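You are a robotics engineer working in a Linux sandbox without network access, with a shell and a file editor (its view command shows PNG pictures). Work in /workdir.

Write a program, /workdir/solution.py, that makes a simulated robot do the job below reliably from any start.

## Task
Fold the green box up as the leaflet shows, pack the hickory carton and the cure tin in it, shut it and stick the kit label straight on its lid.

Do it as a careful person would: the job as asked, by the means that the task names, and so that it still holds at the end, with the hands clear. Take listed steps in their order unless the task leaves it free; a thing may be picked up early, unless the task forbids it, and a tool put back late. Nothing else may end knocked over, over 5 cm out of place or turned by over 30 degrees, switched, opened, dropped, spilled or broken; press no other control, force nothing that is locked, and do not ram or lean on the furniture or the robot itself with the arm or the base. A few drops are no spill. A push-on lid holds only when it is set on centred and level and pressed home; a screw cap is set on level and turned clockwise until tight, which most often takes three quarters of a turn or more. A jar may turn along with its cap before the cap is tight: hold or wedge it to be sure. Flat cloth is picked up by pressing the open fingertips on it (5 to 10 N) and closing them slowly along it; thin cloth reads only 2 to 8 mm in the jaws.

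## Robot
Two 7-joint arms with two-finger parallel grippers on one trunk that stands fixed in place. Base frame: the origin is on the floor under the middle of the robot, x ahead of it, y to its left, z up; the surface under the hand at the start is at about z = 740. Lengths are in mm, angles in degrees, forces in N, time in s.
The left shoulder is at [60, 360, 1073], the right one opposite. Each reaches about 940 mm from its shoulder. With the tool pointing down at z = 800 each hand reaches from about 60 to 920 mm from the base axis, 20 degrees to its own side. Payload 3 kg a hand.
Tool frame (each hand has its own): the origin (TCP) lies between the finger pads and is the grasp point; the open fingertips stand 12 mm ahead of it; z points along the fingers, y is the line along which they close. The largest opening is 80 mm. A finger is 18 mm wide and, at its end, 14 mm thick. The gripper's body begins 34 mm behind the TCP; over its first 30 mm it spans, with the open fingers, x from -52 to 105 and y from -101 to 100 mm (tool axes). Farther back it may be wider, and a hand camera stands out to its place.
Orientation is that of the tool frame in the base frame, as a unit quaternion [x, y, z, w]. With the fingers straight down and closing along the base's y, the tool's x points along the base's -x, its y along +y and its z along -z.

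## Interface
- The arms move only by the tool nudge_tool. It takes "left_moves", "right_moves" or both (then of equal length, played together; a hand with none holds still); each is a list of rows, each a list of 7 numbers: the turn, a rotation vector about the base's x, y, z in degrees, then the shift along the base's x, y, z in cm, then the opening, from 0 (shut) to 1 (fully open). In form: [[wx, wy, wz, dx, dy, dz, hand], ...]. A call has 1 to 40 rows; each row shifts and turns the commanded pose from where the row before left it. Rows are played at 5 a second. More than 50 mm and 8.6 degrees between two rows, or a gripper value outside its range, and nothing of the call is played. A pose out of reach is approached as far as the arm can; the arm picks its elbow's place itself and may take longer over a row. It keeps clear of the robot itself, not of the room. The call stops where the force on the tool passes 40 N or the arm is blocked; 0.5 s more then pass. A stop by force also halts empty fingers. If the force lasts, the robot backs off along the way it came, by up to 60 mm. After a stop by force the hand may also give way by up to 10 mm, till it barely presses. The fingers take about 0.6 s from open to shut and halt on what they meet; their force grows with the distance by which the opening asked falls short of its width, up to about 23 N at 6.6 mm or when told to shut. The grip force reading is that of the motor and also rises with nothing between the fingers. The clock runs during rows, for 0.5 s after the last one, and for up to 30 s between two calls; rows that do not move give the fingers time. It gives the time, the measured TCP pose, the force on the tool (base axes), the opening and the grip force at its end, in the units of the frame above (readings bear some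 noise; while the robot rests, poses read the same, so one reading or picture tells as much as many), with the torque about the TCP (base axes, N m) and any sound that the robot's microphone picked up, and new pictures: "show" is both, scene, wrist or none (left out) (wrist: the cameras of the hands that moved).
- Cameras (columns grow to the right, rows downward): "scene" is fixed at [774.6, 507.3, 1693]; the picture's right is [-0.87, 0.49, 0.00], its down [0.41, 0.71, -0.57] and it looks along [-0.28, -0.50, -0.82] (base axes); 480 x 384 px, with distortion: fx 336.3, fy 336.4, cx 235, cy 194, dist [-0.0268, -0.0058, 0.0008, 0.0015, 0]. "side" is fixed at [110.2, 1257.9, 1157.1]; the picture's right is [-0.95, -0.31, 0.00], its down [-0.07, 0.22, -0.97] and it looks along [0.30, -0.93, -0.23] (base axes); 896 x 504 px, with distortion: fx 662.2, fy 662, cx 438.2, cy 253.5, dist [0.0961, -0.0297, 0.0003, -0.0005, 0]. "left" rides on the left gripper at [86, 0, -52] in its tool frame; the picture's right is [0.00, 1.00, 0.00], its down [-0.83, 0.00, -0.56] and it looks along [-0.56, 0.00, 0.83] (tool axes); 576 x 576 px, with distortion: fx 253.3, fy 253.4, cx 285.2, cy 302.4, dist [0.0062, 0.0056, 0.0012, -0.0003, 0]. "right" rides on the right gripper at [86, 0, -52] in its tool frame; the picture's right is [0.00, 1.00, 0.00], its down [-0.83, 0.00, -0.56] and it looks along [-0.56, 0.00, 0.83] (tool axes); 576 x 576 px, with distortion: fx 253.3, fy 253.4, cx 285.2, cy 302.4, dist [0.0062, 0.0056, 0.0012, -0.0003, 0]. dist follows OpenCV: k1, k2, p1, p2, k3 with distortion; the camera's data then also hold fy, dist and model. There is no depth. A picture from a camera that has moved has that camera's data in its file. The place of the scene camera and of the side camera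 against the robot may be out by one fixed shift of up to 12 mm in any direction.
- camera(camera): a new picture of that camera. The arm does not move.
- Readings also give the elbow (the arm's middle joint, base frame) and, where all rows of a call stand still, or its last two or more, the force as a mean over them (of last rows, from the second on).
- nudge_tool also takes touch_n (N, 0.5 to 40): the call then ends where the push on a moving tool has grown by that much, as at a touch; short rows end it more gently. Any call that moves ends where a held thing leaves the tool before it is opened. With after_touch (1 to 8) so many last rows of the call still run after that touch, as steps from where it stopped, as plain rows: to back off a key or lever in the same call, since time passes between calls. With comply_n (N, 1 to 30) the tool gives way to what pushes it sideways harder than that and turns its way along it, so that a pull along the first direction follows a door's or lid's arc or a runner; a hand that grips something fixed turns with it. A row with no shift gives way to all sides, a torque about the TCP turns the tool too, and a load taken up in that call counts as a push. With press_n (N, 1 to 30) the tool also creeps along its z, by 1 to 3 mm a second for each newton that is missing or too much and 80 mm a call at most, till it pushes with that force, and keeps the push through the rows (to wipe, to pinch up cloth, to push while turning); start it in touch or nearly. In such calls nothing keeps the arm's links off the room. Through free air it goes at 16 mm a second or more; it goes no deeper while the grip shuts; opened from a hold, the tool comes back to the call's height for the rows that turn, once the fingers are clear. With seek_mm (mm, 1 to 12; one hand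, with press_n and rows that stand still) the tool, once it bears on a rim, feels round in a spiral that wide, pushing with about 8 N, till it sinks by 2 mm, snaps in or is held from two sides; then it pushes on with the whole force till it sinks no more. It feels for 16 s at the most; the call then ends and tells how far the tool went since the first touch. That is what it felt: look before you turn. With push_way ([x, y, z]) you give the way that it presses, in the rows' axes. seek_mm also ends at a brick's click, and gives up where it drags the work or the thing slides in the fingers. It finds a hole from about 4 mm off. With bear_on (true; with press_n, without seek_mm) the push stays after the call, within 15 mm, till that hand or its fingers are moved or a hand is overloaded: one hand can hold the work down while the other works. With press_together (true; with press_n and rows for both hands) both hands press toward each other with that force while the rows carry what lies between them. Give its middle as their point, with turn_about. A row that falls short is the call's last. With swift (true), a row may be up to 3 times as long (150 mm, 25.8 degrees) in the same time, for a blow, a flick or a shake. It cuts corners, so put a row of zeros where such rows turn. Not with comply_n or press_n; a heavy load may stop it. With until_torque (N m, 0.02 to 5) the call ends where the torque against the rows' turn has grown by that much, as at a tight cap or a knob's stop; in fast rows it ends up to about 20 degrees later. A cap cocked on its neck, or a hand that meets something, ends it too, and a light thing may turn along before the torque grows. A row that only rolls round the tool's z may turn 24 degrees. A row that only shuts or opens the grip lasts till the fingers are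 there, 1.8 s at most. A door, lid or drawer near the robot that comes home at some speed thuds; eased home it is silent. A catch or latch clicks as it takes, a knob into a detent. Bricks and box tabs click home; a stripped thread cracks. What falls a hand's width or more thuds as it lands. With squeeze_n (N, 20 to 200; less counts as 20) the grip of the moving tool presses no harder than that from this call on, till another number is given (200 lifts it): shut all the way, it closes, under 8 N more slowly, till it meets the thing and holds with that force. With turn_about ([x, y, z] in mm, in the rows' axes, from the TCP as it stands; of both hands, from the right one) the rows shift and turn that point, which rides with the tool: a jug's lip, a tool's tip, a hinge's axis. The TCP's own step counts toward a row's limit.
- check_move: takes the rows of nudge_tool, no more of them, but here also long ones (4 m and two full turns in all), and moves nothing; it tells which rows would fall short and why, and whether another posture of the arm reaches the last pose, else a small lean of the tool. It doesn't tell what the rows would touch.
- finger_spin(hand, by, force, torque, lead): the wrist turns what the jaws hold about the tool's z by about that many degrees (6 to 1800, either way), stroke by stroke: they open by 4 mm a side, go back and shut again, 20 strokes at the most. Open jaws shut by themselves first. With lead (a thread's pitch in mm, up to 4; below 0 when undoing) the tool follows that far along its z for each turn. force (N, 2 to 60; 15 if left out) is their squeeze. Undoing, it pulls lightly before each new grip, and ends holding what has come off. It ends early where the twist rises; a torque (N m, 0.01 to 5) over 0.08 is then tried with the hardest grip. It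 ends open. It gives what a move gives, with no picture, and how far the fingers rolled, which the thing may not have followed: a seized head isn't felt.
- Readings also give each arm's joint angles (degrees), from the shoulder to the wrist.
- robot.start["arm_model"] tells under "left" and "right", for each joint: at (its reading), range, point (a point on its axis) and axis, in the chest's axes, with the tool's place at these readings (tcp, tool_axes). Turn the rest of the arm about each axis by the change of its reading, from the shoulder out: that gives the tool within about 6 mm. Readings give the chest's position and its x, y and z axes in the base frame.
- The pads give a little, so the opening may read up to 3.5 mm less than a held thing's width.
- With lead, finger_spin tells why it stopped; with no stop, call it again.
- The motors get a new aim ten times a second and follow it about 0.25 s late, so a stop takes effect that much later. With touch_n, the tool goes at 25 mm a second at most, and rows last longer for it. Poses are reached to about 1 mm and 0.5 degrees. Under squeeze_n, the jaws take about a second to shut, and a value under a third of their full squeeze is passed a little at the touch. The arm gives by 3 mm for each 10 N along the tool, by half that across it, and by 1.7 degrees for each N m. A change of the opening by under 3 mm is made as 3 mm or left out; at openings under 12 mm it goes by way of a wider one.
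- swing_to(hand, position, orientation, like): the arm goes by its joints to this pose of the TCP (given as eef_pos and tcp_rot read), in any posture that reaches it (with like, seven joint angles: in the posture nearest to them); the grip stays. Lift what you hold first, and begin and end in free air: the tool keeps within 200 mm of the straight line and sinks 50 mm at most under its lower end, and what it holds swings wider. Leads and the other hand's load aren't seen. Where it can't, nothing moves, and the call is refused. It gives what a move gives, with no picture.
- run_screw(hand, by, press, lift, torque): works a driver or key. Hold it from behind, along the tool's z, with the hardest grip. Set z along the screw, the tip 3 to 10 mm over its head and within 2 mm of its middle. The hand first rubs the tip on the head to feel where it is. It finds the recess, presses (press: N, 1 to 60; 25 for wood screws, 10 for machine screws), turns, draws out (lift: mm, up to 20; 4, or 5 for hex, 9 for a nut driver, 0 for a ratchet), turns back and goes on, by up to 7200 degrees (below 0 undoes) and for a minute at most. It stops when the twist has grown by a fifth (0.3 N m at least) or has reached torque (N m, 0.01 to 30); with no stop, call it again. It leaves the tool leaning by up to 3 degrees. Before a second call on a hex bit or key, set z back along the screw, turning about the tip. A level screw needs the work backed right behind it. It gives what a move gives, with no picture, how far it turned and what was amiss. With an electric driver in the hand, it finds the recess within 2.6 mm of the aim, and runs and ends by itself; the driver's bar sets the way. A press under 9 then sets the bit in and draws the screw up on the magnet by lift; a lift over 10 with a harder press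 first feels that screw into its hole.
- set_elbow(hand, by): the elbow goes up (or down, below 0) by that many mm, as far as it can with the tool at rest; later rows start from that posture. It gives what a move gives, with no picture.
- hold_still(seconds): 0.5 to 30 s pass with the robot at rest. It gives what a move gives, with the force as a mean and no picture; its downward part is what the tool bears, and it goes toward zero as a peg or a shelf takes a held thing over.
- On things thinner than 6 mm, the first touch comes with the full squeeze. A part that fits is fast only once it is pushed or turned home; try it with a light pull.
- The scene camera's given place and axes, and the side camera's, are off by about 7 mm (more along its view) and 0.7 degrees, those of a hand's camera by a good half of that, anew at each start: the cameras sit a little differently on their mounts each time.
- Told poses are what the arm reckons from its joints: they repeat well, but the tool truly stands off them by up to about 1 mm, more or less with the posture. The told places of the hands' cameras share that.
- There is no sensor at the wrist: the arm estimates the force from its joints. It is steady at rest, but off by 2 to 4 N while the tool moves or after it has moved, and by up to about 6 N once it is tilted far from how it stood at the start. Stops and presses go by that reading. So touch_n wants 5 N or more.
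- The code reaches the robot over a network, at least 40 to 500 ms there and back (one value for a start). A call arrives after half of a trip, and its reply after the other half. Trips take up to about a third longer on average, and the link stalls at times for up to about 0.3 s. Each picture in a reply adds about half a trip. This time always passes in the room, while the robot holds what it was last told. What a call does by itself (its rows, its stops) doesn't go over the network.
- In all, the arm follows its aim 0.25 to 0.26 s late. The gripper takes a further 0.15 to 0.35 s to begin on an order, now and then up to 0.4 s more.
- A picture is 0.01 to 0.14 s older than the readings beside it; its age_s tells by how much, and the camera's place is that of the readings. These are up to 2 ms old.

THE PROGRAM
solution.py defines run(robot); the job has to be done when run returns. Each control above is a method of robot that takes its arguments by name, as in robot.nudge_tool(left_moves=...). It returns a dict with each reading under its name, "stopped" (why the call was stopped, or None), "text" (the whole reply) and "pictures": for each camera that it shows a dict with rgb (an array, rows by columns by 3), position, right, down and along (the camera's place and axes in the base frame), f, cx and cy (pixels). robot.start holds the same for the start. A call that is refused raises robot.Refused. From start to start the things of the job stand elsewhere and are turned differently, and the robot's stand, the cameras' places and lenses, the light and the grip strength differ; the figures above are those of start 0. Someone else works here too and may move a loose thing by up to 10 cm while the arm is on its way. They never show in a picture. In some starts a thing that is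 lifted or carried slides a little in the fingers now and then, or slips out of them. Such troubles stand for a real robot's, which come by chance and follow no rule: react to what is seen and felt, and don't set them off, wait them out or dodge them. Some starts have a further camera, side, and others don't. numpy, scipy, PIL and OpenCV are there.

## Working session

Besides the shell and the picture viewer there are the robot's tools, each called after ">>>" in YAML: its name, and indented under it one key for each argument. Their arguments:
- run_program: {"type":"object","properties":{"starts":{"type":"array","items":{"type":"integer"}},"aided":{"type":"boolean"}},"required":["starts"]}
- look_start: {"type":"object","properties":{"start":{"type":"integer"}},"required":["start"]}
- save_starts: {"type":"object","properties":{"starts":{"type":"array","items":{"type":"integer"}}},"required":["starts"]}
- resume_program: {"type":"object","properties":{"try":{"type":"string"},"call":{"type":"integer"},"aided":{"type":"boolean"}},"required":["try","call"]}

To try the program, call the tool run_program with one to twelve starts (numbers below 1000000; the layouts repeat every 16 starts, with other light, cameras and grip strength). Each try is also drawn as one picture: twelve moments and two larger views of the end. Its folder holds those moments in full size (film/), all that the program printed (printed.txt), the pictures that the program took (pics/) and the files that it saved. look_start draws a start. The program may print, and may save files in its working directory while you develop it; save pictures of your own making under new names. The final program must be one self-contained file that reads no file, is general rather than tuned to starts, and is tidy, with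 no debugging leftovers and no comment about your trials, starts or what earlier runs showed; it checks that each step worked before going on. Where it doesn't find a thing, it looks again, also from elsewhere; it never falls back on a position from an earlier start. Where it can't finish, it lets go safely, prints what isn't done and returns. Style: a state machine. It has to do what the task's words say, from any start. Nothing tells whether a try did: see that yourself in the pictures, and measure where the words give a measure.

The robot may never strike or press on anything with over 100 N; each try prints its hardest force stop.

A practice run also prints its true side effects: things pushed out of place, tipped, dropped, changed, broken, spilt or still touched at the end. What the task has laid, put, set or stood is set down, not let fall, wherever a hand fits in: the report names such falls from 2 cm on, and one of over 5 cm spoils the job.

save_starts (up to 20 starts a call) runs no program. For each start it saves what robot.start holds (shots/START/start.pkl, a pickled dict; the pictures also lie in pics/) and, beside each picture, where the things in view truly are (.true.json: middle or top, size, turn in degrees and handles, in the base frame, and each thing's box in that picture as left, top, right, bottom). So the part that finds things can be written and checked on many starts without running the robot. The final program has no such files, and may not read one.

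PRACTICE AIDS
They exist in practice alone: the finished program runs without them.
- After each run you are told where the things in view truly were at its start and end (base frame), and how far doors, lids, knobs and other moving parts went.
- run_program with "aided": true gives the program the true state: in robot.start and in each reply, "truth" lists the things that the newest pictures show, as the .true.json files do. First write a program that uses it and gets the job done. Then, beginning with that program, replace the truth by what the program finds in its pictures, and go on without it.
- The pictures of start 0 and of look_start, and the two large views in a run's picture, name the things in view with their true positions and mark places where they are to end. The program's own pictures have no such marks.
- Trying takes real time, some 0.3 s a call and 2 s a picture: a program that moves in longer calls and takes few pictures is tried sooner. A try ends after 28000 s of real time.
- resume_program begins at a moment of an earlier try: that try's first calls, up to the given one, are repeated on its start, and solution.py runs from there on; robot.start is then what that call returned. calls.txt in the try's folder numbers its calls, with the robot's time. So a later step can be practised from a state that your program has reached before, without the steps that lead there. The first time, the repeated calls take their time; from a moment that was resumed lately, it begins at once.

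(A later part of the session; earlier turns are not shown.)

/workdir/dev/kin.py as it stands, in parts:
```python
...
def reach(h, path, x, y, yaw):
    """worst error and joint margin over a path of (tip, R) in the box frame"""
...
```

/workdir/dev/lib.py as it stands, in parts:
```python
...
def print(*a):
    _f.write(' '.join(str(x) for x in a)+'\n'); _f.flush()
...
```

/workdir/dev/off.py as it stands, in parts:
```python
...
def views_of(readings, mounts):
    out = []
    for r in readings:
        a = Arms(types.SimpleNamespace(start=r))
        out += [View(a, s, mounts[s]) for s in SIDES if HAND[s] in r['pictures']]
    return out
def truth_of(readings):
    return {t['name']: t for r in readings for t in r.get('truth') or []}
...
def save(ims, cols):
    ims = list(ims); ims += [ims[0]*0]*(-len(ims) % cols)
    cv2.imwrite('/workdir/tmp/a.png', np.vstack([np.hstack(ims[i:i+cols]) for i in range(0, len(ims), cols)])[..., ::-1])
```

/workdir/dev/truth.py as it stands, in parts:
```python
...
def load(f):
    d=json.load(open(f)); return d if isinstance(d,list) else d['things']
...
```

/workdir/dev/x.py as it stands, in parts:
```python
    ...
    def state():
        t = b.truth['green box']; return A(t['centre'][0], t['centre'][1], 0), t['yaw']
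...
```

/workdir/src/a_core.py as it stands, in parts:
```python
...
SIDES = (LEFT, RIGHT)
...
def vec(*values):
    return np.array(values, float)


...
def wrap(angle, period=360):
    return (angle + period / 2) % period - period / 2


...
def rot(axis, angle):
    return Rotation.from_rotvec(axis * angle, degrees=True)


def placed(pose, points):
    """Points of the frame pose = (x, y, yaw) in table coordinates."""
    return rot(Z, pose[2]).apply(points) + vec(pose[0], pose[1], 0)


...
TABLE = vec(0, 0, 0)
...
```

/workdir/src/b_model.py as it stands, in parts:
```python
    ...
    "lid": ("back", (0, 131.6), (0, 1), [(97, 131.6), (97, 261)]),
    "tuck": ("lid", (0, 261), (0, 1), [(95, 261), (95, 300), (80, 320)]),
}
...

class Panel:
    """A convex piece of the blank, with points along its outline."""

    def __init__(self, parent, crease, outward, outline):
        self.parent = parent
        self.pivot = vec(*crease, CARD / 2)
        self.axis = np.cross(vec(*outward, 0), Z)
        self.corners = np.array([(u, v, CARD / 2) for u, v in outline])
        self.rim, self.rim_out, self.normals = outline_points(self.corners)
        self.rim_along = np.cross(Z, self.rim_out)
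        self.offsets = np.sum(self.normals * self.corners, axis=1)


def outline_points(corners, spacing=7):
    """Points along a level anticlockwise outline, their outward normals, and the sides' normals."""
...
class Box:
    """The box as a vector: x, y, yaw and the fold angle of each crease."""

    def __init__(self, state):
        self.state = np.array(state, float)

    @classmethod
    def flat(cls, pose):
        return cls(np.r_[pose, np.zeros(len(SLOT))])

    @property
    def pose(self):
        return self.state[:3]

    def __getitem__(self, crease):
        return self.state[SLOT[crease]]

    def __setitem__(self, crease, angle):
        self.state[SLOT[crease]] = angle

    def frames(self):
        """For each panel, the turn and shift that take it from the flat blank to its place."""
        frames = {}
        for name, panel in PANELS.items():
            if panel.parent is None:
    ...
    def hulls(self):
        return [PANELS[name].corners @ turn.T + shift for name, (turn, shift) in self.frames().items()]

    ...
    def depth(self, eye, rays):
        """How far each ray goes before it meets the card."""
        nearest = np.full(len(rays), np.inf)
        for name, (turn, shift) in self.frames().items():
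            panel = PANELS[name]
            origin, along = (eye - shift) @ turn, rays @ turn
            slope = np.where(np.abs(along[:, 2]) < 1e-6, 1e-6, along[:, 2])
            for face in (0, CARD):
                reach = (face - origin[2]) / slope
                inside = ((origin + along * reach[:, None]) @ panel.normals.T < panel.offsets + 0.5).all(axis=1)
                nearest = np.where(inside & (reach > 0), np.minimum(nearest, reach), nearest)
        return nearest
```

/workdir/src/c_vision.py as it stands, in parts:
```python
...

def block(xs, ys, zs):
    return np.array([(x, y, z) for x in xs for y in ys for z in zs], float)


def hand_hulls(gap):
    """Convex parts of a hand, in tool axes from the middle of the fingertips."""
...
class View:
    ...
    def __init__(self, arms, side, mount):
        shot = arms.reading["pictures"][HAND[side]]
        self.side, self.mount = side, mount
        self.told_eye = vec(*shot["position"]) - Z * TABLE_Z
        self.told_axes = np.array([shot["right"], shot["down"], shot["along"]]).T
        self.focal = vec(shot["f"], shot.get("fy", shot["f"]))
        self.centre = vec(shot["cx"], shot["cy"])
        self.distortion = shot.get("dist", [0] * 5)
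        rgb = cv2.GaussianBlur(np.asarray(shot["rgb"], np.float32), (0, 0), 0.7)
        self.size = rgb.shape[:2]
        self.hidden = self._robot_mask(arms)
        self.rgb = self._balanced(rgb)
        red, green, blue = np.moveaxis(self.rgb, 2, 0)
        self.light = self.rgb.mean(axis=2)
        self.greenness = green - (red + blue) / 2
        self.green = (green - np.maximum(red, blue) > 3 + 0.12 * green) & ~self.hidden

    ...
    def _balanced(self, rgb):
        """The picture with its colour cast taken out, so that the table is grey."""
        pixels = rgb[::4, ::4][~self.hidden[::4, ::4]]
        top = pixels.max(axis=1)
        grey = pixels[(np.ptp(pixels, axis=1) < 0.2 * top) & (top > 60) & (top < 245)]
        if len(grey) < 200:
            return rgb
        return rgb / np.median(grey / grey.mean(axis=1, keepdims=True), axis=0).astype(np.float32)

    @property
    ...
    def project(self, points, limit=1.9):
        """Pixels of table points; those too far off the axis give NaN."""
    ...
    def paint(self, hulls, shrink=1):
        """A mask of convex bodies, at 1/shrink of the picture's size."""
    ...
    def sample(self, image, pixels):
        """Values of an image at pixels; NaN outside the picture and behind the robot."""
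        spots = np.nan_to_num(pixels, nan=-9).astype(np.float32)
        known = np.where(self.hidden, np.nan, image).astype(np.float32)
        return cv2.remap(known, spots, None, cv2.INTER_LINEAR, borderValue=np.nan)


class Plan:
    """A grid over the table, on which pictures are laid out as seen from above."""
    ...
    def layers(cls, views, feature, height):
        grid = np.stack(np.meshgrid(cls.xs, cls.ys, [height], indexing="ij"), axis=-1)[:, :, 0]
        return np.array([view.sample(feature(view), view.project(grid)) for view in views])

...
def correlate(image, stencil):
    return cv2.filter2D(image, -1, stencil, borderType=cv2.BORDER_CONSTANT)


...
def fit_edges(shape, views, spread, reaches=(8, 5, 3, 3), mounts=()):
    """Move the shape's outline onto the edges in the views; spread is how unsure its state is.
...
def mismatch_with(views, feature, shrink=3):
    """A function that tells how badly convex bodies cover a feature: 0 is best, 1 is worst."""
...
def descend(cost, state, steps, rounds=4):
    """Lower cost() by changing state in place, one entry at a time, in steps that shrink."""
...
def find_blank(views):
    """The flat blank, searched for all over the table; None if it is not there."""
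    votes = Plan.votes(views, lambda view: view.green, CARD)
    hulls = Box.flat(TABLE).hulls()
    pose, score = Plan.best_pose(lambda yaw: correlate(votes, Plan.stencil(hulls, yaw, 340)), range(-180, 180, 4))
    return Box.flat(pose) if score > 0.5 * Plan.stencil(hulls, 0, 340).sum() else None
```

View /workdir/tmp/a.png

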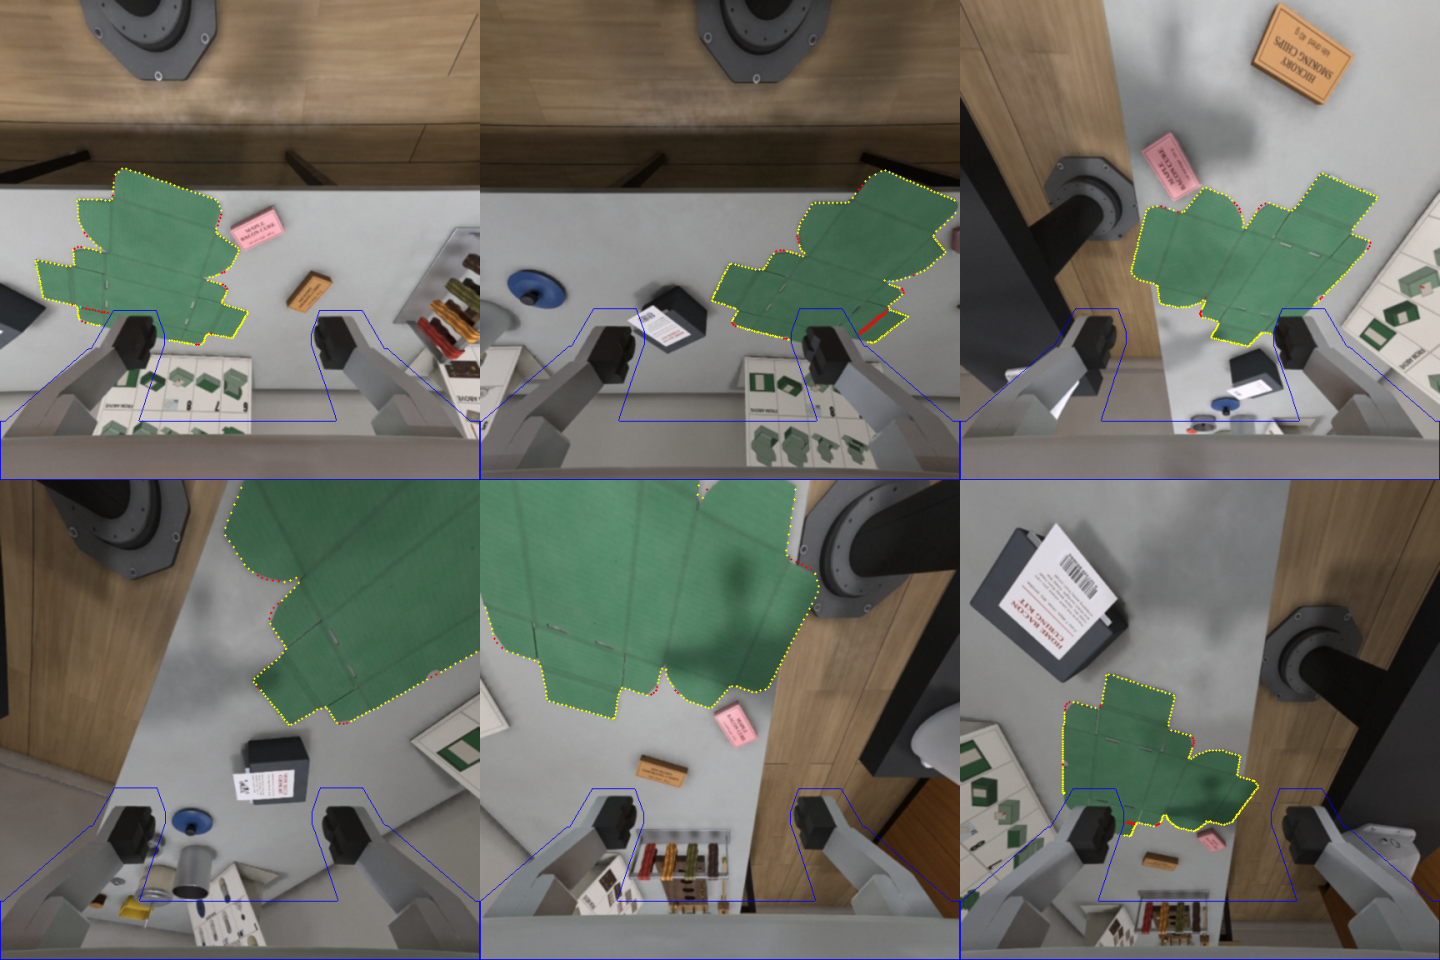

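```bash
cd /workdir; cat > tmp/t2.py <<'E'
exec(open('/workdir/dev/off.py').read())
g=np.nan_to_num(np.load('tmp/avg.npy')); lev=np.median(g[1200:1400,100:300])
cs=cv2.findContours((g>lev*0.5).astype(np.uint8),cv2.RETR_EXTERNAL,cv2.CHAIN_APPROX_NONE)[0]; c=max(cs,key=len)
p=cv2.approxPolyDP(c,2.0,True)[:,0]; print([(float(x*.25),float(330-y*.25)) for x,y in p])
im=cv2.cvtColor(np.clip(g/lev*200,0,255).astype(np.uint8),cv2.COLOR_GRAY2RGB)
for h in Box.flat(TABLE).hulls(): cv2.polylines(im,[np.c_[h[:,0]*4,(330-h[:,1])*4].astype(np.int32)],True,(255,0,0),1)
cv2.imwrite('tmp/a.png',cv2.resize(im,None,fx=.55,fy=.55,interpolation=cv2.INTER_AREA)[...,::-1])
E
python3 tmp/t2.py
```

```text
[(0.0, 319.75), (0.0, -120.75), (6.0, -122.75), (8.25, -124.75), (12.0, -130.75), (15.25, -131.5), (101.5, -131.5), (107.75, -129.25), (141.5, -126.75), (163.5, -115.5), (166.75, -112.0), (167.0, -76.5), (166.0, -73.25), (163.5, -70.0), (164.0, -68.5), (172.5, -67.0), (175.0, -64.0), (178.0, -63.0), (230.5, -61.25), (240.25, -60.5), (242.0, -59.5), (242.75, -57.5), (243.0, -49.75), (244.25, -46.25), (244.25, -23.75), (243.0, -19.5), (242.75, 16.25), (244.25, 23.75), (244.25, 45.5), (242.75, 51.0), (242.5, 57.75), (241.0, 59.75), (236.75, 60.5), (191.75, 62.75), (178.25, 62.75), (175.75, 63.5), (171.75, 67.0), (164.25, 68.5), (163.75, 70.0), (166.0, 73.0), (167.0, 76.0), (167.0, 111.0), (165.0, 114.25), (142.25, 126.25), (109.25, 128.75), (106.5, 129.5), (103.5, 131.75), (99.25, 133.0), (100.25, 134.75), (106.5, 136.25), (115.0, 140.5), (127.0, 150.5), (136.0, 161.5), (150.5, 185.25), (152.75, 192.0), (153.0, 231.5), (152.25, 234.25), (149.0, 236.25), (101.25, 253.0), (98.5, 254.75), (97.0, 260.25), (93.75, 262.0), (92.0, 265.0), (92.0, 300.25), (90.5, 306.5), (87.25, 311.75), (82.0, 316.25),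 (78.75, 318.0), (70.75, 319.75)]
```

View /workdir/tmp/a.png

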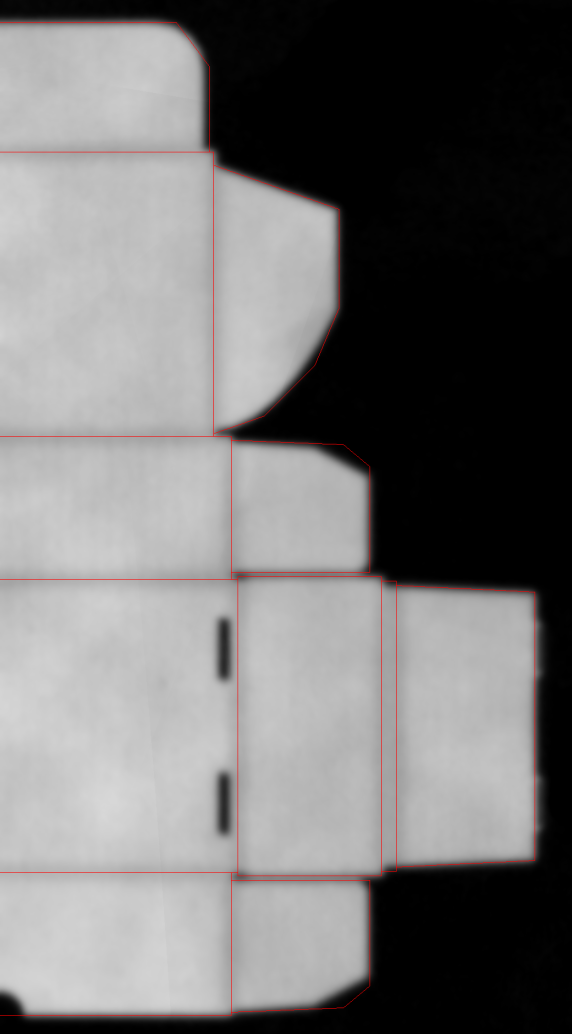

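```bash
cd /workdir; python3 - <<'E'
s=open('src/b_model.py').read()
a=s.index('    "tuck": ("lid"'); b=s.index('class Panel')
s=s[:a]+'''    "tuck": ("lid", (0, 261), (0, 1), [(92, 261), (92, 303), (85, 314.5), (73, 319.8)]),
}
SIDE_PANELS = {
    "outer": ("floor", (108.2, 0), (1, 0), [(108.2, -67.5), (173.3, -67.5), (173.3, 67.5), (108.2, 67.5)]),
    "rim": ("outer", (173.3, 0), (1, 0), [(173.3, -63), (180.1, -63), (180.1, 63), (173.3, 63)]),
    "inner": ("rim", (180.1, 0), (1, 0), [(180.1, -63), (243, -60.4), (243, 60.4), (180.1, 63)]),
    "front ear": ("front", (105, 0), (1, 0), [(105, -129.3), (142, -126.6), (167, -113.5), (167, -70), (105, -70)]),
    "back ear": ("back", (105, 0), (1, 0), [(105, 70), (167, 70), (167, 113.5), (142, 126.6), (105, 129.3)]),
    "wing": ("lid", (97, 0), (1, 0), [(97, 133.5), (113, 139), (130, 153), (153, 189), (153, 235), (97, 254.7)]),
}


'''+s[b:]
s=s.replace("reach = (face - origin[2]) / slope\n                inside = ((origin + along * reach[:, None]) @ panel.normals.T < panel.offsets + 0.5).all(axis=1)",
"reach = (face - origin[2]) / slope\n                spots = origin + along * reach[:, None]\n                inside = (spots @ panel.normals.T < panel.offsets + 1.3).all(axis=1)")
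s+='''

# ---------------------------------------------------------------- the other things

def block(xs, ys, zs):
    return np.array([(x, y, z) for x in xs for y in ys for z in zs], float)


def slab(length, width, bottom, top):
    return block((-length / 2, length / 2), (-width / 2, width / 2), (bottom, top))


def is_pink(view):
    red, green, blue = np.moveaxis(view.rgb, 2, 0)
    return (red - green > 4 + 0.07 * red) & (blue - green > -0.25 * (red - green)) & (green > 0.4 * red)


def is_orange(view):
    red, green, blue = np.moveaxis(view.rgb, 2, 0)
    return (red - blue > 6 + 0.3 * red) & (np.abs((red + blue) / 2 - green) < 0.25 * (red - blue))


Item = namedtuple("Item", "name size colour")
CARTON = Item("hickory carton", (110, 52, 21), is_orange)
TIN = Item("cure tin", (90, 54, 21), is_pink)
ITEMS = (CARTON, TIN)

# How an item lies: its pose, and its length, width and height that way up.
Lie = namedtuple("Lie", "pose size")

LABEL_WIDTH, LABEL_LENGTH = 76.0, 114.0
FEEDER_HEIGHT = 75.0
FEEDER = block((-60, 60), (-33, 85), (0, FEEDER_HEIGHT))  # in the label's frame; the label juts out toward -y


class Label:
    """The label lying level: x, y, yaw and height. Its long side runs along its own y."""

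    RIM, OUTS, _ = outline_points(block((-1, 1), (-1, 1), [0])[[0, 2, 3, 1]] * vec(LABEL_WIDTH, LABEL_LENGTH, 0) / 2, 4)

    def __init__(self, pose, height):
        self.state = np.r_[pose, height]

    @property
    def pose(self):
        return self.state[:3]

    def rims(self, _eye):
        outs = rot(Z, self.state[2]).apply(self.OUTS)
        return placed(self.pose, self.RIM) + Z * self.state[3], outs, np.cross(Z, outs)

    def contrast(self, view, points, outs, _tangents):
        beside = view.sample(view.light, view.project(points + 7 * outs)[None])[0]
        dark = beside < 0.6 * view.table_light
        return view.light, dark, np.zeros_like(dark)
'''
open('src/b_model.py','w').write(s)
s=open('src/c_vision.py').read()
s=s.replace('''def block(xs, ys, zs):
    return np.array([(x, y, z) for x in xs for y in ys for z in zs], float)


''','')
s=s.replace("        self.rgb = self._balanced(rgb)\n","        self.rgb, self.table_light = self._balanced(rgb)\n")
s=s.replace('''so that the table is grey."""''','''so that the table is grey, and how light that is."""''')
s=s.replace('''            return rgb
        return rgb / np.median(grey / grey.mean(axis=1, keepdims=True), axis=0).astype(np.float32)
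''','''            return rgb, 200.0
        cast = np.median(grey / grey.mean(axis=1, keepdims=True), axis=0).astype(np.float32)
        return rgb / cast, float(np.percentile(grey.mean(axis=1), 60))
''')
s+='''

def is_bare_table(view):
    slope = np.hypot(*np.gradient(np.log(cv2.GaussianBlur(view.light, (0, 0), 1.2) + 10)))
    smooth = cv2.dilate(slope, np.ones((3, 3), np.uint8)) < 0.035
    return smooth & (np.ptp(view.rgb, axis=2) < 6 + 0.1 * view.light) & (view.light > 0.42 * view.table_light)


def find_table_edge(views):
    """The x of the table's near edge."""
    votes = Plan.votes(views, lambda view: is_bare_table(view) | view.green, 0)
    profile = votes[:, np.abs(Plan.ys - 100) < 450].mean(axis=1)
    rise = np.convolve(profile, np.r_[np.ones(12), -np.ones(12)], "same")
    return float(Plan.xs[12 + np.argmax(rise[12:len(rise) // 2])]) - Plan.CELL


def find_label(views, edge):
    """The label on its dark feeder; None if it is not there."""
    def stencil(yaw):
        label = Plan.stencil([slab(LABEL_WIDTH - 8, LABEL_LENGTH - 8, 0, 0)], yaw, 120)
        rest = Plan.stencil([FEEDER], yaw, 120) * (1 - Plan.stencil([slab(LABEL_WIDTH, LABEL_LENGTH, 0, 0)], yaw, 120))
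        return (rest / rest.sum() - label / label.sum()) / 2

    votes = Plan.votes(views, lambda view: (view.light < 0.6 * view.table_light) & ~view.green, FEEDER_HEIGHT)
    votes[Plan.xs < edge] = -1
    pose, score = Plan.best_pose(lambda yaw: correlate(votes, stencil(yaw)), range(-180, 180, 5))
    if score < 0.6:
        return None
    label = Label(pose, FEEDER_HEIGHT)
    return label if fit_edges(label, views, vec(8, 8, 5, 2), (6, 4, 3, 3)) > 0.6 else None


def find_item(item, views, edge, base=0.0):
    """How the item lies on the table, flat or on its side; None if it is not seen."""
    def colour(view):
        mask = cv2.morphologyEx(item.colour(view).astype(np.uint8), cv2.MORPH_CLOSE, np.ones((5, 5), np.uint8))
        return (mask > 0) & (view.paint([block((edge - 25, 1100), (-800, 900), [base])], limit=True) > 0)

    def stencil(size, yaw):
        top = Plan.stencil([slab(size[0], size[1], 0, 0)], yaw, 110)
        ring = Plan.stencil([slab(size[0] + 44, size[1] + 44, 0, 0)], yaw, 110) - top
        return (top / top.sum() - ring / ring.sum()) / 2

    length, width, height = item.size
    found = []
    for size in ((length, width, height), (length, height, width)):
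        votes = Plan.votes(views, item.colour, base + size[2])
        votes[Plan.xs < edge] = -1
        pose, score = Plan.best_pose(lambda yaw: correlate(votes, stencil(size, yaw)), range(-90, 90, 10))
        if score < 0.45:
            continue
        near = [placed(pose, slab(size[0] + 50, size[1] + 50, base, base + 60))]
        mismatch = mismatch_with(views, lambda view: solid(item.colour(view)) & (view.paint(near) > 0), 1)
        shape = slab(size[0], size[1], base, base + size[2])
        found.append((descend(lambda: mismatch([placed(pose, shape)]), pose, (3, 3, 4), 3), Lie(pose, size)))
    worst, lie = min(found, key=lambda entry: entry[0], default=(1, None))
    return lie if worst < 0.4 else None


def solid(mask):
    """The mask with the print on a thing filled in."""
    return ndimage.binary_fill_holes(cv2.morphologyEx(mask.astype(np.uint8), cv2.MORPH_CLOSE, np.ones((5, 5), np.uint8)))


class Room:
    """How far each spot is from the nearest thing that stands up from the table, or from what was not seen."""

    def __init__(self, views, edge, low_things, tall_things):
        bare = (np.nan_to_num(Plan.layers(views, is_bare_table, 0)) > 0.9).any(axis=0)
        bare |= ndimage.binary_dilation(Plan.cover(low_things), iterations=5)
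        bare[Plan.xs < edge + 20] = True
        taken = ndimage.binary_opening(~bare, np.ones((2, 2))) | Plan.cover(tall_things)
        self.distance = (ndimage.distance_transform_edt(~taken) - ndimage.distance_transform_edt(taken)) * Plan.CELL

    def clearance(self, points):
        cells = (points[..., :2] - (Plan.xs[0], Plan.ys[0])) / Plan.CELL
        return ndimage.map_coordinates(self.distance, np.moveaxis(cells, -1, 0), order=1, mode="nearest")
'''
a=s.index('    def colour(view):\n        mask = cv2.morph'); b=s.index('    def stencil(size, yaw)')
s=s[:a]+s[b:]
s=s.replace('''    @classmethod
    def best_pose''','''    @classmethod
    def cover(cls, hulls):
        """The cells under convex bodies."""
        mask = np.zeros((len(cls.xs), len(cls.ys)), np.uint8)
        for hull in hulls:
            cells = (hull[:, 1::-1] - (cls.ys[0], cls.xs[0])) / cls.CELL
            cv2.fillConvexPoly(mask, cv2.convexHull((cells * 16).astype(np.int32)), 1, shift=4)
        return mask > 0

    @classmethod
    def best_pose''')
open('src/c_vision.py','w').write(s)
E
cat > tmp/t3.py <<'E'
exec(open('/workdir/dev/off.py').read())
ims=[]
for k in (2,6,12,14,15):
    rs=pickle.load(open('runs/078_start%d/survey.pkl'%k,'rb')); mounts={s:np.zeros(6) for s in SIDES}
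    vs=views_of(rs[1:],mounts); b=find_blank(vs); T=truth_of(rs)
    sp=np.zeros(len(b.state)); sp[:3]=20,20,10
    q0=fit_edges(b,vs,sp,(12,8)); q=fit_edges(b,vs,sp,(8,5,3,3),list(mounts.values()))
    t=time.time(); e=find_table_edge(vs); L=find_label(vs,e); t1=time.time(); I=[find_item(i,vs,e) for i in ITEMS]; t2=time.time()
    err=lambda p,n,per=360: np.r_[p[:2]-T[n]['centre'][:2],wrap(p[2]-T[n]['yaw'],per)]
    print(k,'box',err(b.pose,'green box'),'%.2f'%q,'e',e,'label',L and (err(L.pose,'kit label'),round(L.state[3],1)),[l and (err(l.pose,i.name,180),l.size[2]) for i,l in zip(ITEMS,I)],'t %.1f %.1f'%(t1-t,t2-t1))
    R=Room(vs,e,b.hulls()+[placed(l.pose,slab(*l.size[:2],0,0)) for l in I if l],[placed(L.pose,FEEDER)])
    im=np.nan_to_num(np.nanmedian(np.stack([Plan.layers(vs,lambda v:v.rgb[...,c],0) for c in range(3)],-1),0)); im[R.distance<0]*=vec(1,.5,.5)
    ims.append(cv2.resize(im[::-1,::-1].clip(0,255).astype(np.uint8),None,fx=1.4,fy=1.4))
save(ims,3)
E
python3 tmp/t3.py 2>&1 | grep -v -i warn
```

```text
  im=np.nan_to_num(np.nanmedian(np.stack([Plan.layers(vs,lambda v:v.rgb[...,c],0) for c in range(3)],-1),0)); im[R.distance<0]*=vec(1,.5,.5)
2 box [ 2.1  0.1 -0.7] 0.99 e 236.0 label (array([ 0.6,  1.8, -0.6]), np.float64(76.3)) [(array([ 4., -2.,  0.]), 21), (array([3., 1., 0.]), 21)] t 0.8 1.4
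6 box [ 0.6 -0.4  0.1] 0.96 e 384.0 label (array([1.9, 0.1, 0.3]), np.float64(75.8)) [(array([0.8, 0. , 1. ]), 21), (array([0.8, 0. , 0. ]), 21)] t 0.7 1.3
12 box [-0.6  0.7  0.2] 0.95 e 436.0 label (array([0.2, 0.9, 0.5]), np.float64(76.8)) [(array([ 0., -1.,  0.]), 21), (array([-1.5, -0.5,  1. ]), 21)] t 0.8 1.3
14 box [ 0.4 -0.2 -0.4] 0.93 e 388.0 label (array([ 0.2,  0.5, -0.5]), np.float64(76.0)) [(array([ 7.8,  3.8, -2. ]), 21), (array([0.8, 0. , 0. ]), 21)] t 0.8 1.4
15 box [-0.4  0.2 -0.4] 0.93 e 284.0 label (array([-0.2,  0.8,  0.3]), np.float64(75.6)) [(array([-0.8,  1. ,  1. ]), 21), (array([-1.,  0.,  1.]), 21)] t 0.8 1.4
```

View /workdir/tmp/a.png

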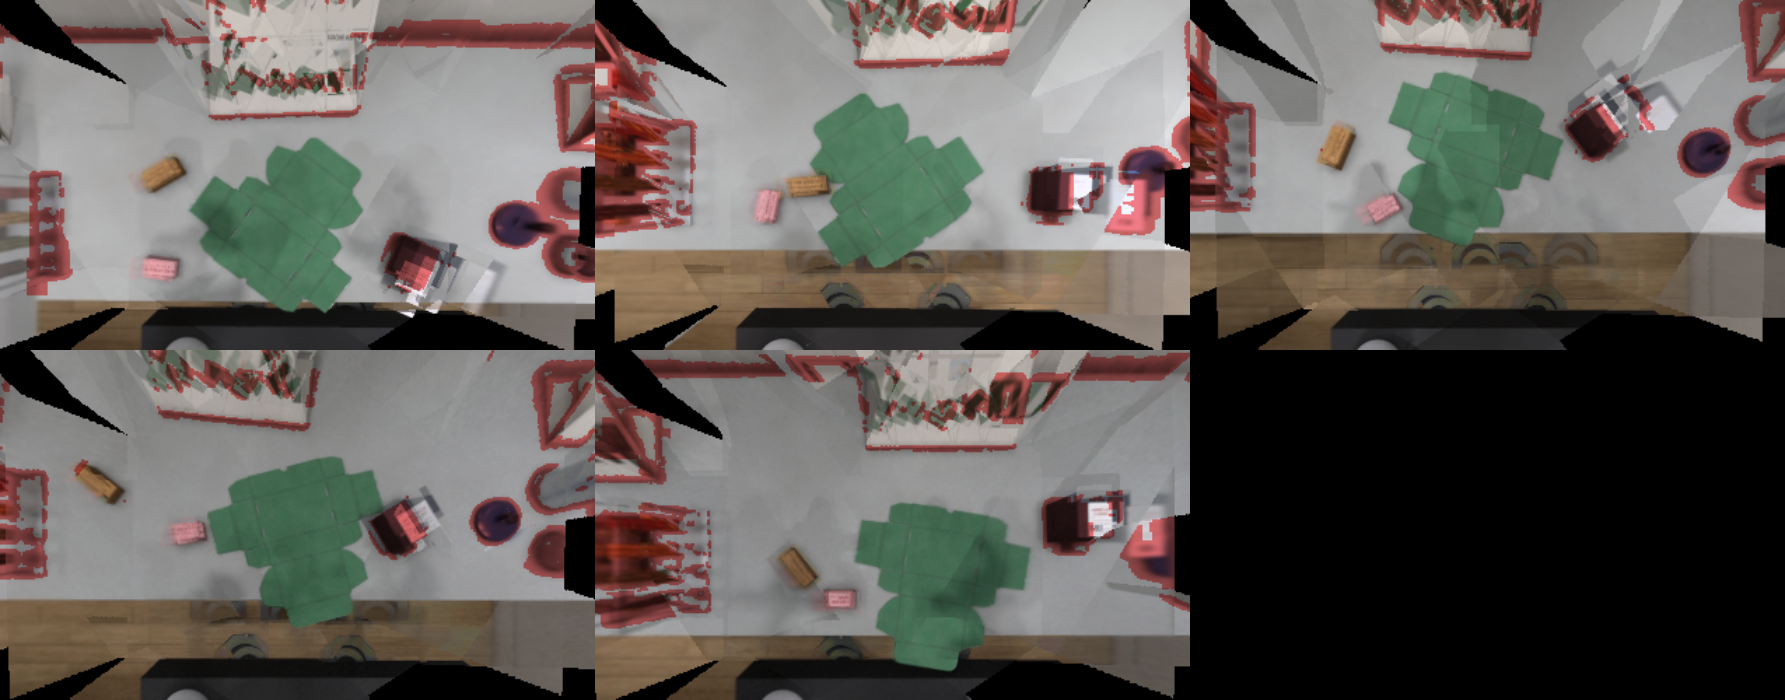

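```bash
cd /workdir; for r in 035 038 043 046 049 052 058 059 069; do echo "== $r"; sed -n '/^def main/,$p' runs/${r}_start13/solution.py; done
```

```text
== 035
== 038
== 043
== 046
def main(b):
    fit_frame(b); s = 1; V=-5
    O = lambda u, z, l, g: E((u,V,z), lean(l)*DOWN, (0,-g/2,0), g/80)
    for k in range(3):
        g = b.r['right_finger_gap']+8
        work(b, s, [O(110,b.tip('right')[2],0,g), (None,)], step=6, tag='ease')
        b.go(right=[(None,)]*8, press_n=22, push_way=[0,0,-1], tag='press')
        z = b.tip('right')[2]-3
        work(b, s, [T((107,V,z), DOWN, 0), (None,), (None,), (None,)], step=6, tag='squeeze', show='wrist')
        print([l for l in b.r['text'].split('\n') if 'sound' in l or 'click' in l])
    work(b, s, [(None,None,0.4)]*3, tag='open')
    work(b, s, [T((105,V,110), DOWN, 0.4)], tag='off', show='wrist')
== 049
def main(b):
    fit_frame(b); s = -1; h = H[s]; toe = (0,-40,0); V = -35
    P = lambda a: E((108.2+118*cosd(a), np.interp(a, [20,70], [V,-5]), 1.5+118*sind(a)), lean(np.interp(a, [20,90], [40,15]))*DOWN, toe, 1)
    for As in (range(14,55,8), range(62,95,8)):
        work(b, s, [P(a) for a in As], step=20, loaded=[H[s]], tag='flap')
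    w = P(40)
    work(b, s, [P(a) for a in range(85, 39, -9)]+[(w[0]+A(30,0,70),)+w[1:]], step=25, tag='flap off')
    V = -5; g = 42
    R = lean(14)*DOWN; back = (0, g/2+14, 0); op = g/80
    P = lambda a: E((108.2+114*cosd(a), V, 1.5+114*sind(a)), R, back, op)
    work(b, s, [E((240,V,130), R, back, op), E((240,V,60), R, back, op), P(31)], step=35, tag='behind flap')
    work(b, s, [P(a) for a in range(40, 91, 10)], step=22, loaded=[h], tag='up')
    Q = lambda e: E((104-np.interp(e, [20,80], [42,48])*cosd(e), V, 68+np.interp(e, [20,80], [42,48])*sind(e)), R, back, op)
    for es in ((80,70,60,50), (40,30,20,12)):
        work(b, s, [Q(e) for e in es], step=10, loaded=[h], tag='roll %d' % es[-1])
    O = lambda u, z, l, g: E((u,V,z), lean(l)*DOWN, (0,-g/2,0), g/80)
    work(b, s, [O(112,45,10,g), O(112,36,6,g)], step=6, loaded=[h], tag='down')
    work(b, s, [O(111,33,3,33), (None,), O(110,31,0,25), (None,)], step=6, loaded=[h], tag='shut')
    work(b, s, [O(110,30,0,19), (None,)], step=6, loaded=[h], tag='shut')
    work(b, s, [T((105.5,V,30), DOWN, 0), (None,), (None,), (None,)], step=6, tag='squeeze')
    for k in range(3):
        gap = b.r[h+'_finger_gap']
        work(b, s, [O(110,b.tip(h)[2],0,gap+5), (None,)], step=6, tag='ease')
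        b.go(**{h: [(None,)]*8}, press_n=22, push_way=[0,0,-1], tag='press')
        z = b.tip(h)[2]
        work(b, s, [T((105.5,V,z), DOWN, 0), (None,), (None,), (None,)], step=6, tag='squeeze')
        gap = b.r[h+'_finger_gap']
        if gap < 10.2 and b.tip(h)[2] < 22.6: break
    work(b, s, [(None,None,0.35)]*3+[T((105,V,110), DOWN, 0.35)], tag='off')
    b.look('side')
== 052
def main(b):
    b.look('scene'); fit_frame(b)
    pack(b, 'cure tin', -1); fit_frame(b)
    pinch_side(b, -1); bear(b, 'left', 8)
    crease_wing(b, 1, 99)
    b.look('side')
== 058
def main(b):
    b.look('scene'); fit_frame(b)
    shift(b, 'left', b.pose('left')+(0,), 500, 200, -90); fit_frame(b)
    unpinch(b, -1)
    hold_tuck(b, -1, 98); fit_frame(b)
    crease_wing(b, 1, 101, (40,22,11))
    let_tuck(b, -1)
    hold_tuck(b, 1, 99); fit_frame(b)
    crease_wing(b, -1, 101, (40,22,11))
    work(b, -1, [T((260,-40,200), DOWN)], step=40)
    b.look('side'); b.log('side')
== 059
def main(b):
    b.look('scene'); fit_frame(b)
    R = rot(X, 30)*DOWN
    work(b, -1, [T((105, -85, 125), R, 0.5), T((105, -45, 48), R, 0.5)], step=30)
    work(b, -1, [(None, None, 0)]*2, tag='pinch side'); bear(b, 'left', 10)
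    fold_tuck(b, 1)
    shift(b, 'left', b.pose('left')+(0,), 490, 50, -90)
    unpinch(b, -1); b.look('side'); b.log('before'); fit_frame(b)
    shut(b, lid_angle(b), b.truth['green box tuck flap']['now'])
    b.look('side'); b.log('side')
== 069
def main(b):
    b.look('scene'); fit_frame(b)
    work(b, -1, [(None,None,0.5)]*3+[T((105,-60,90), rot(X,25)*DOWN), T((230,-40,130), DOWN)], step=30)
    b.look('side'); b.log('before'); fit_frame(b)
    shut(b, 68.4, 53)
    b.look('side'); b.log('side')
```

```bash
cd /workdir; for r in 034 035 036 037 038 039 040 041 042 043 044 045 047 048 050 051; do echo "== $r $(ls runs/${r}_start13/ | tr '\n' ' ')"; sed -n '/^def main/,$p' runs/${r}_start13/solution.py | head -14| cut -c1-200; grep -q '^def main' runs/${r}_start13/solution.py || sed -n '/^def run/,$p' runs/${r}_start13/solution.py | tail -12 | cut -c1-200; done 2>&1 | grep -v '^== .*NOTHING' | sed 's/calls.txt film film.png//' | head -150
```

```text
== 034  log.txt pics printed.txt solution.py 
def run(robot):
    b = Bot(robot)
    drag(b, 490, 100, -62)
    front(b)
    back(b)
    b.look('side')
== 035  log.txt pics printed.txt solution.py 
def run(robot):
    b = Bot(robot)
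    park(b, 'cure tin', 480, 515, 90)
    park(b, 'hickory carton', 620, 515, 90)
    drag(b, 485, 165, -62)
    front(b)
    back(b)
    b.look('side')
== 036  log.txt pics printed.txt solution.py 
    b = Bot(robot); b.c = A(495,163,740); b.B = rot(Z,-61.5); U = 30; z0 = 0.2
    R0 = rot(Z,20)*DOWN; toe = min((A(9,s*14,0) for s in (1,-1)), key=lambda t: R0.apply(t)[1])
    d = lean_in(b, 'left', -Y, A(U,326,z0), R0, toe, 7, 11)
    edge = (b.tip('left')+R0.apply(toe))[1]; L = 253.4; vh = edge-L; r0 = 326-d-vh
    print('edge', edge, 'r0', r0)
    P = lambda a, r: A(U, vh+r*cosd(a), z0+r*sind(a))
    r = lambda a: np.interp(a, [0,20,40,60,85], [r0,r0-1,r0-3,r0-6,L-28])
    for a0 in range(0, 60, 10):
        b.go(left=[E(P(a,r(a)), R0, toe) for a in range(a0+2,a0+11,2)], step=10, loaded=['left'], tag='arc')
    for a0 in range(60, 140, 20):
        b.go(left=[E(P(a,r(a)), R0, toe) for a in range(a0+5,a0+21,5)], step=25, loaded=['left'], tag='arc')
    b.look('side')
== 037  log.txt pics printed.txt solution.py 
def run(robot):
    b = Bot(robot)
    back1(b)
    back2(b)
    b.look('side')
== 038  log.txt pics printed.txt solution.py 
def run(robot):
    b = Bot(robot)
    back1(b)
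    back2(b)
    b.look('side')
== 039  log.txt pics printed.txt solution.py 
def run(robot):
    b = Bot(robot); world(b)
    up(b, ['right'], 160); b.go(left=[(b.pose('left')[0]+A(-60,200,80), None)], step=40)
    fit_frame(b); s = -1
    w = pinch_front(b, -s); bear(b, H[-s], 8)
    back_ear(b, s, 66)
    front_ear(b, s)
    raise_flap(b, s, w)
    b.look('side')
== 040  log.txt pics printed.txt solution.py 
def run(robot):
    b = Bot(robot); fit_frame(b); s = -1
    w = T((60,-66.6,42), rot(Y,10)*OUT(1), 0)
    shift(b, 'right', w, 500, 95, -85); fit_frame(b)
    raise_flap(b, s, w)
    b.look('side')
== 041  log.txt pics printed.txt solution.py 
def run(robot):
    b = Bot(robot); fit_frame(b); s = -1
    roll_flap(b, s)
    b.look('side')
== 042  log.txt pics printed.txt solution.py 
def run(robot):
    b = Bot(robot); fit_frame(b); U = 30; vh = -66.6
    Q = lambda a, r: A(U, vh-r*cosd(a)-1.5*sind(a), 1.5+r*sind(a)-1.5*cosd(a)); toe = A(-9,0,0)
    RA = rot(X, 22)*DOWN
    for a in (144, 150, 156, 162, 168, 174, 180):
        b.go(right=[E(Q(a,55), RA, toe), (None,)], step=10, loaded=['right'], tag='over %d' % a)
        if np.linalg.norm(b.force('right')) > 26: break
    b.go(right=[E(Q(k,55), RA, toe) for k in range(a,75,-12)]+[E(Q(70,120), DOWN, toe)], step=15, tag='back')
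    b.call('hold_still', seconds=20); b.look('right'); b.log('later')
== 043  log.txt pics printed.txt solution.py 
def run(robot):
    b = Bot(robot); fit_frame(b); s = 1
    unpinch(b, 1)
    w = pinch_front(b, -s)
    shift(b, 'left', w, 500, 205, -90); fit_frame(b); bear(b, 'left', 8)
    back_ear(b, s, 55)
    front_ear(b, s)
    raise_flap(b, s, w)
    unpinch(b, -1); b.look('left')
    pinch_ear(b, -1, 55)
    b.look('side')
== 044  log.txt pics printed.txt solution.py 
def run(robot):
    b = Bot(robot); fit_frame(b); s = 1
    unpinch(b, -1); 
    w = pinch_front(b, 1); bear(b, 'right', 6)
    up(b, ['left'], 300)
    pinch_tuck(b, -1, 51, 10)
    unpinch(b, 1); b.look('right'); b.log('free')
    b.look('side')
== 045  log.txt pics printed.txt solution.py 
def main(b):
    fit_frame(b); s = 1
    roll_flap(b, s)
    b.look('side')
== 047  log.txt pics printed.txt solution.py 
def main(b):
    fit_frame(b); s = -1
    w = pinch_front(b, 1)
    unpinch(b, -1)
    shift(b, 'right', w, 500, 95, -85); fit_frame(b); bear(b, 'right', 8)
    work(b, s, [T((260,-35,200), DOWN, 1)], step=40)
    raise_flap(b, s, w, True)
    roll_flap(b, s)
    b.look('side')
== 048  log.txt pics printed.txt solution.py 
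def main(b):
    fit_frame(b); s = -1
    unpinch(b, -1)
    work(b, s, [T((260,-35,200), DOWN, 1)], step=40)
    w = pinch_front(b, 1)
    shift(b, 'right', w, 500, 95, -85); fit_frame(b); bear(b, 'right', 8)
    work(b, s, [T((260,-35,200), DOWN, 1)], step=40)
    raise_flap(b, s, w, True)
    roll_flap(b, s)
    b.look('side')
== 050  log.txt pics printed.txt solution.py 
def main(b):
    fit_frame(b)
    work(b, -1, [T((200,-35,200), DOWN, 1)], step=40)
    unpinch(b, 1); work(b, 1, [T((300,-35,220), DOWN, 1)], step=40)
    b.look('scene'); fit_frame(b)
    pack(b, 'hickory carton', 1); fit_frame(b)
    pack(b, 'cure tin', -1); fit_frame(b)
    pinch_side(b, -1); bear(b, 'left', 8)
    crease_wing(b, 1, 99)
    b.look('side')
== 051  log.txt pics printed.txt solution.py 
def main(b):
    fit_frame(b)
    work(b, -1, [T((200,-35,200), DOWN, 1)], step=40)
    unpinch(b, 1); work(b, 1, [T((300,-35,220), DOWN, 1)], step=40)
    b.look('scene'); fit_frame(b)
    pack(b, 'hickory carton', 1); fit_frame(b)
    pack(b, 'cure tin', -1); fit_frame(b)
    pinch_side(b, -1); bear(b, 'left', 8)
    crease_wing(b, 1, 99)
    b.look('side')
```

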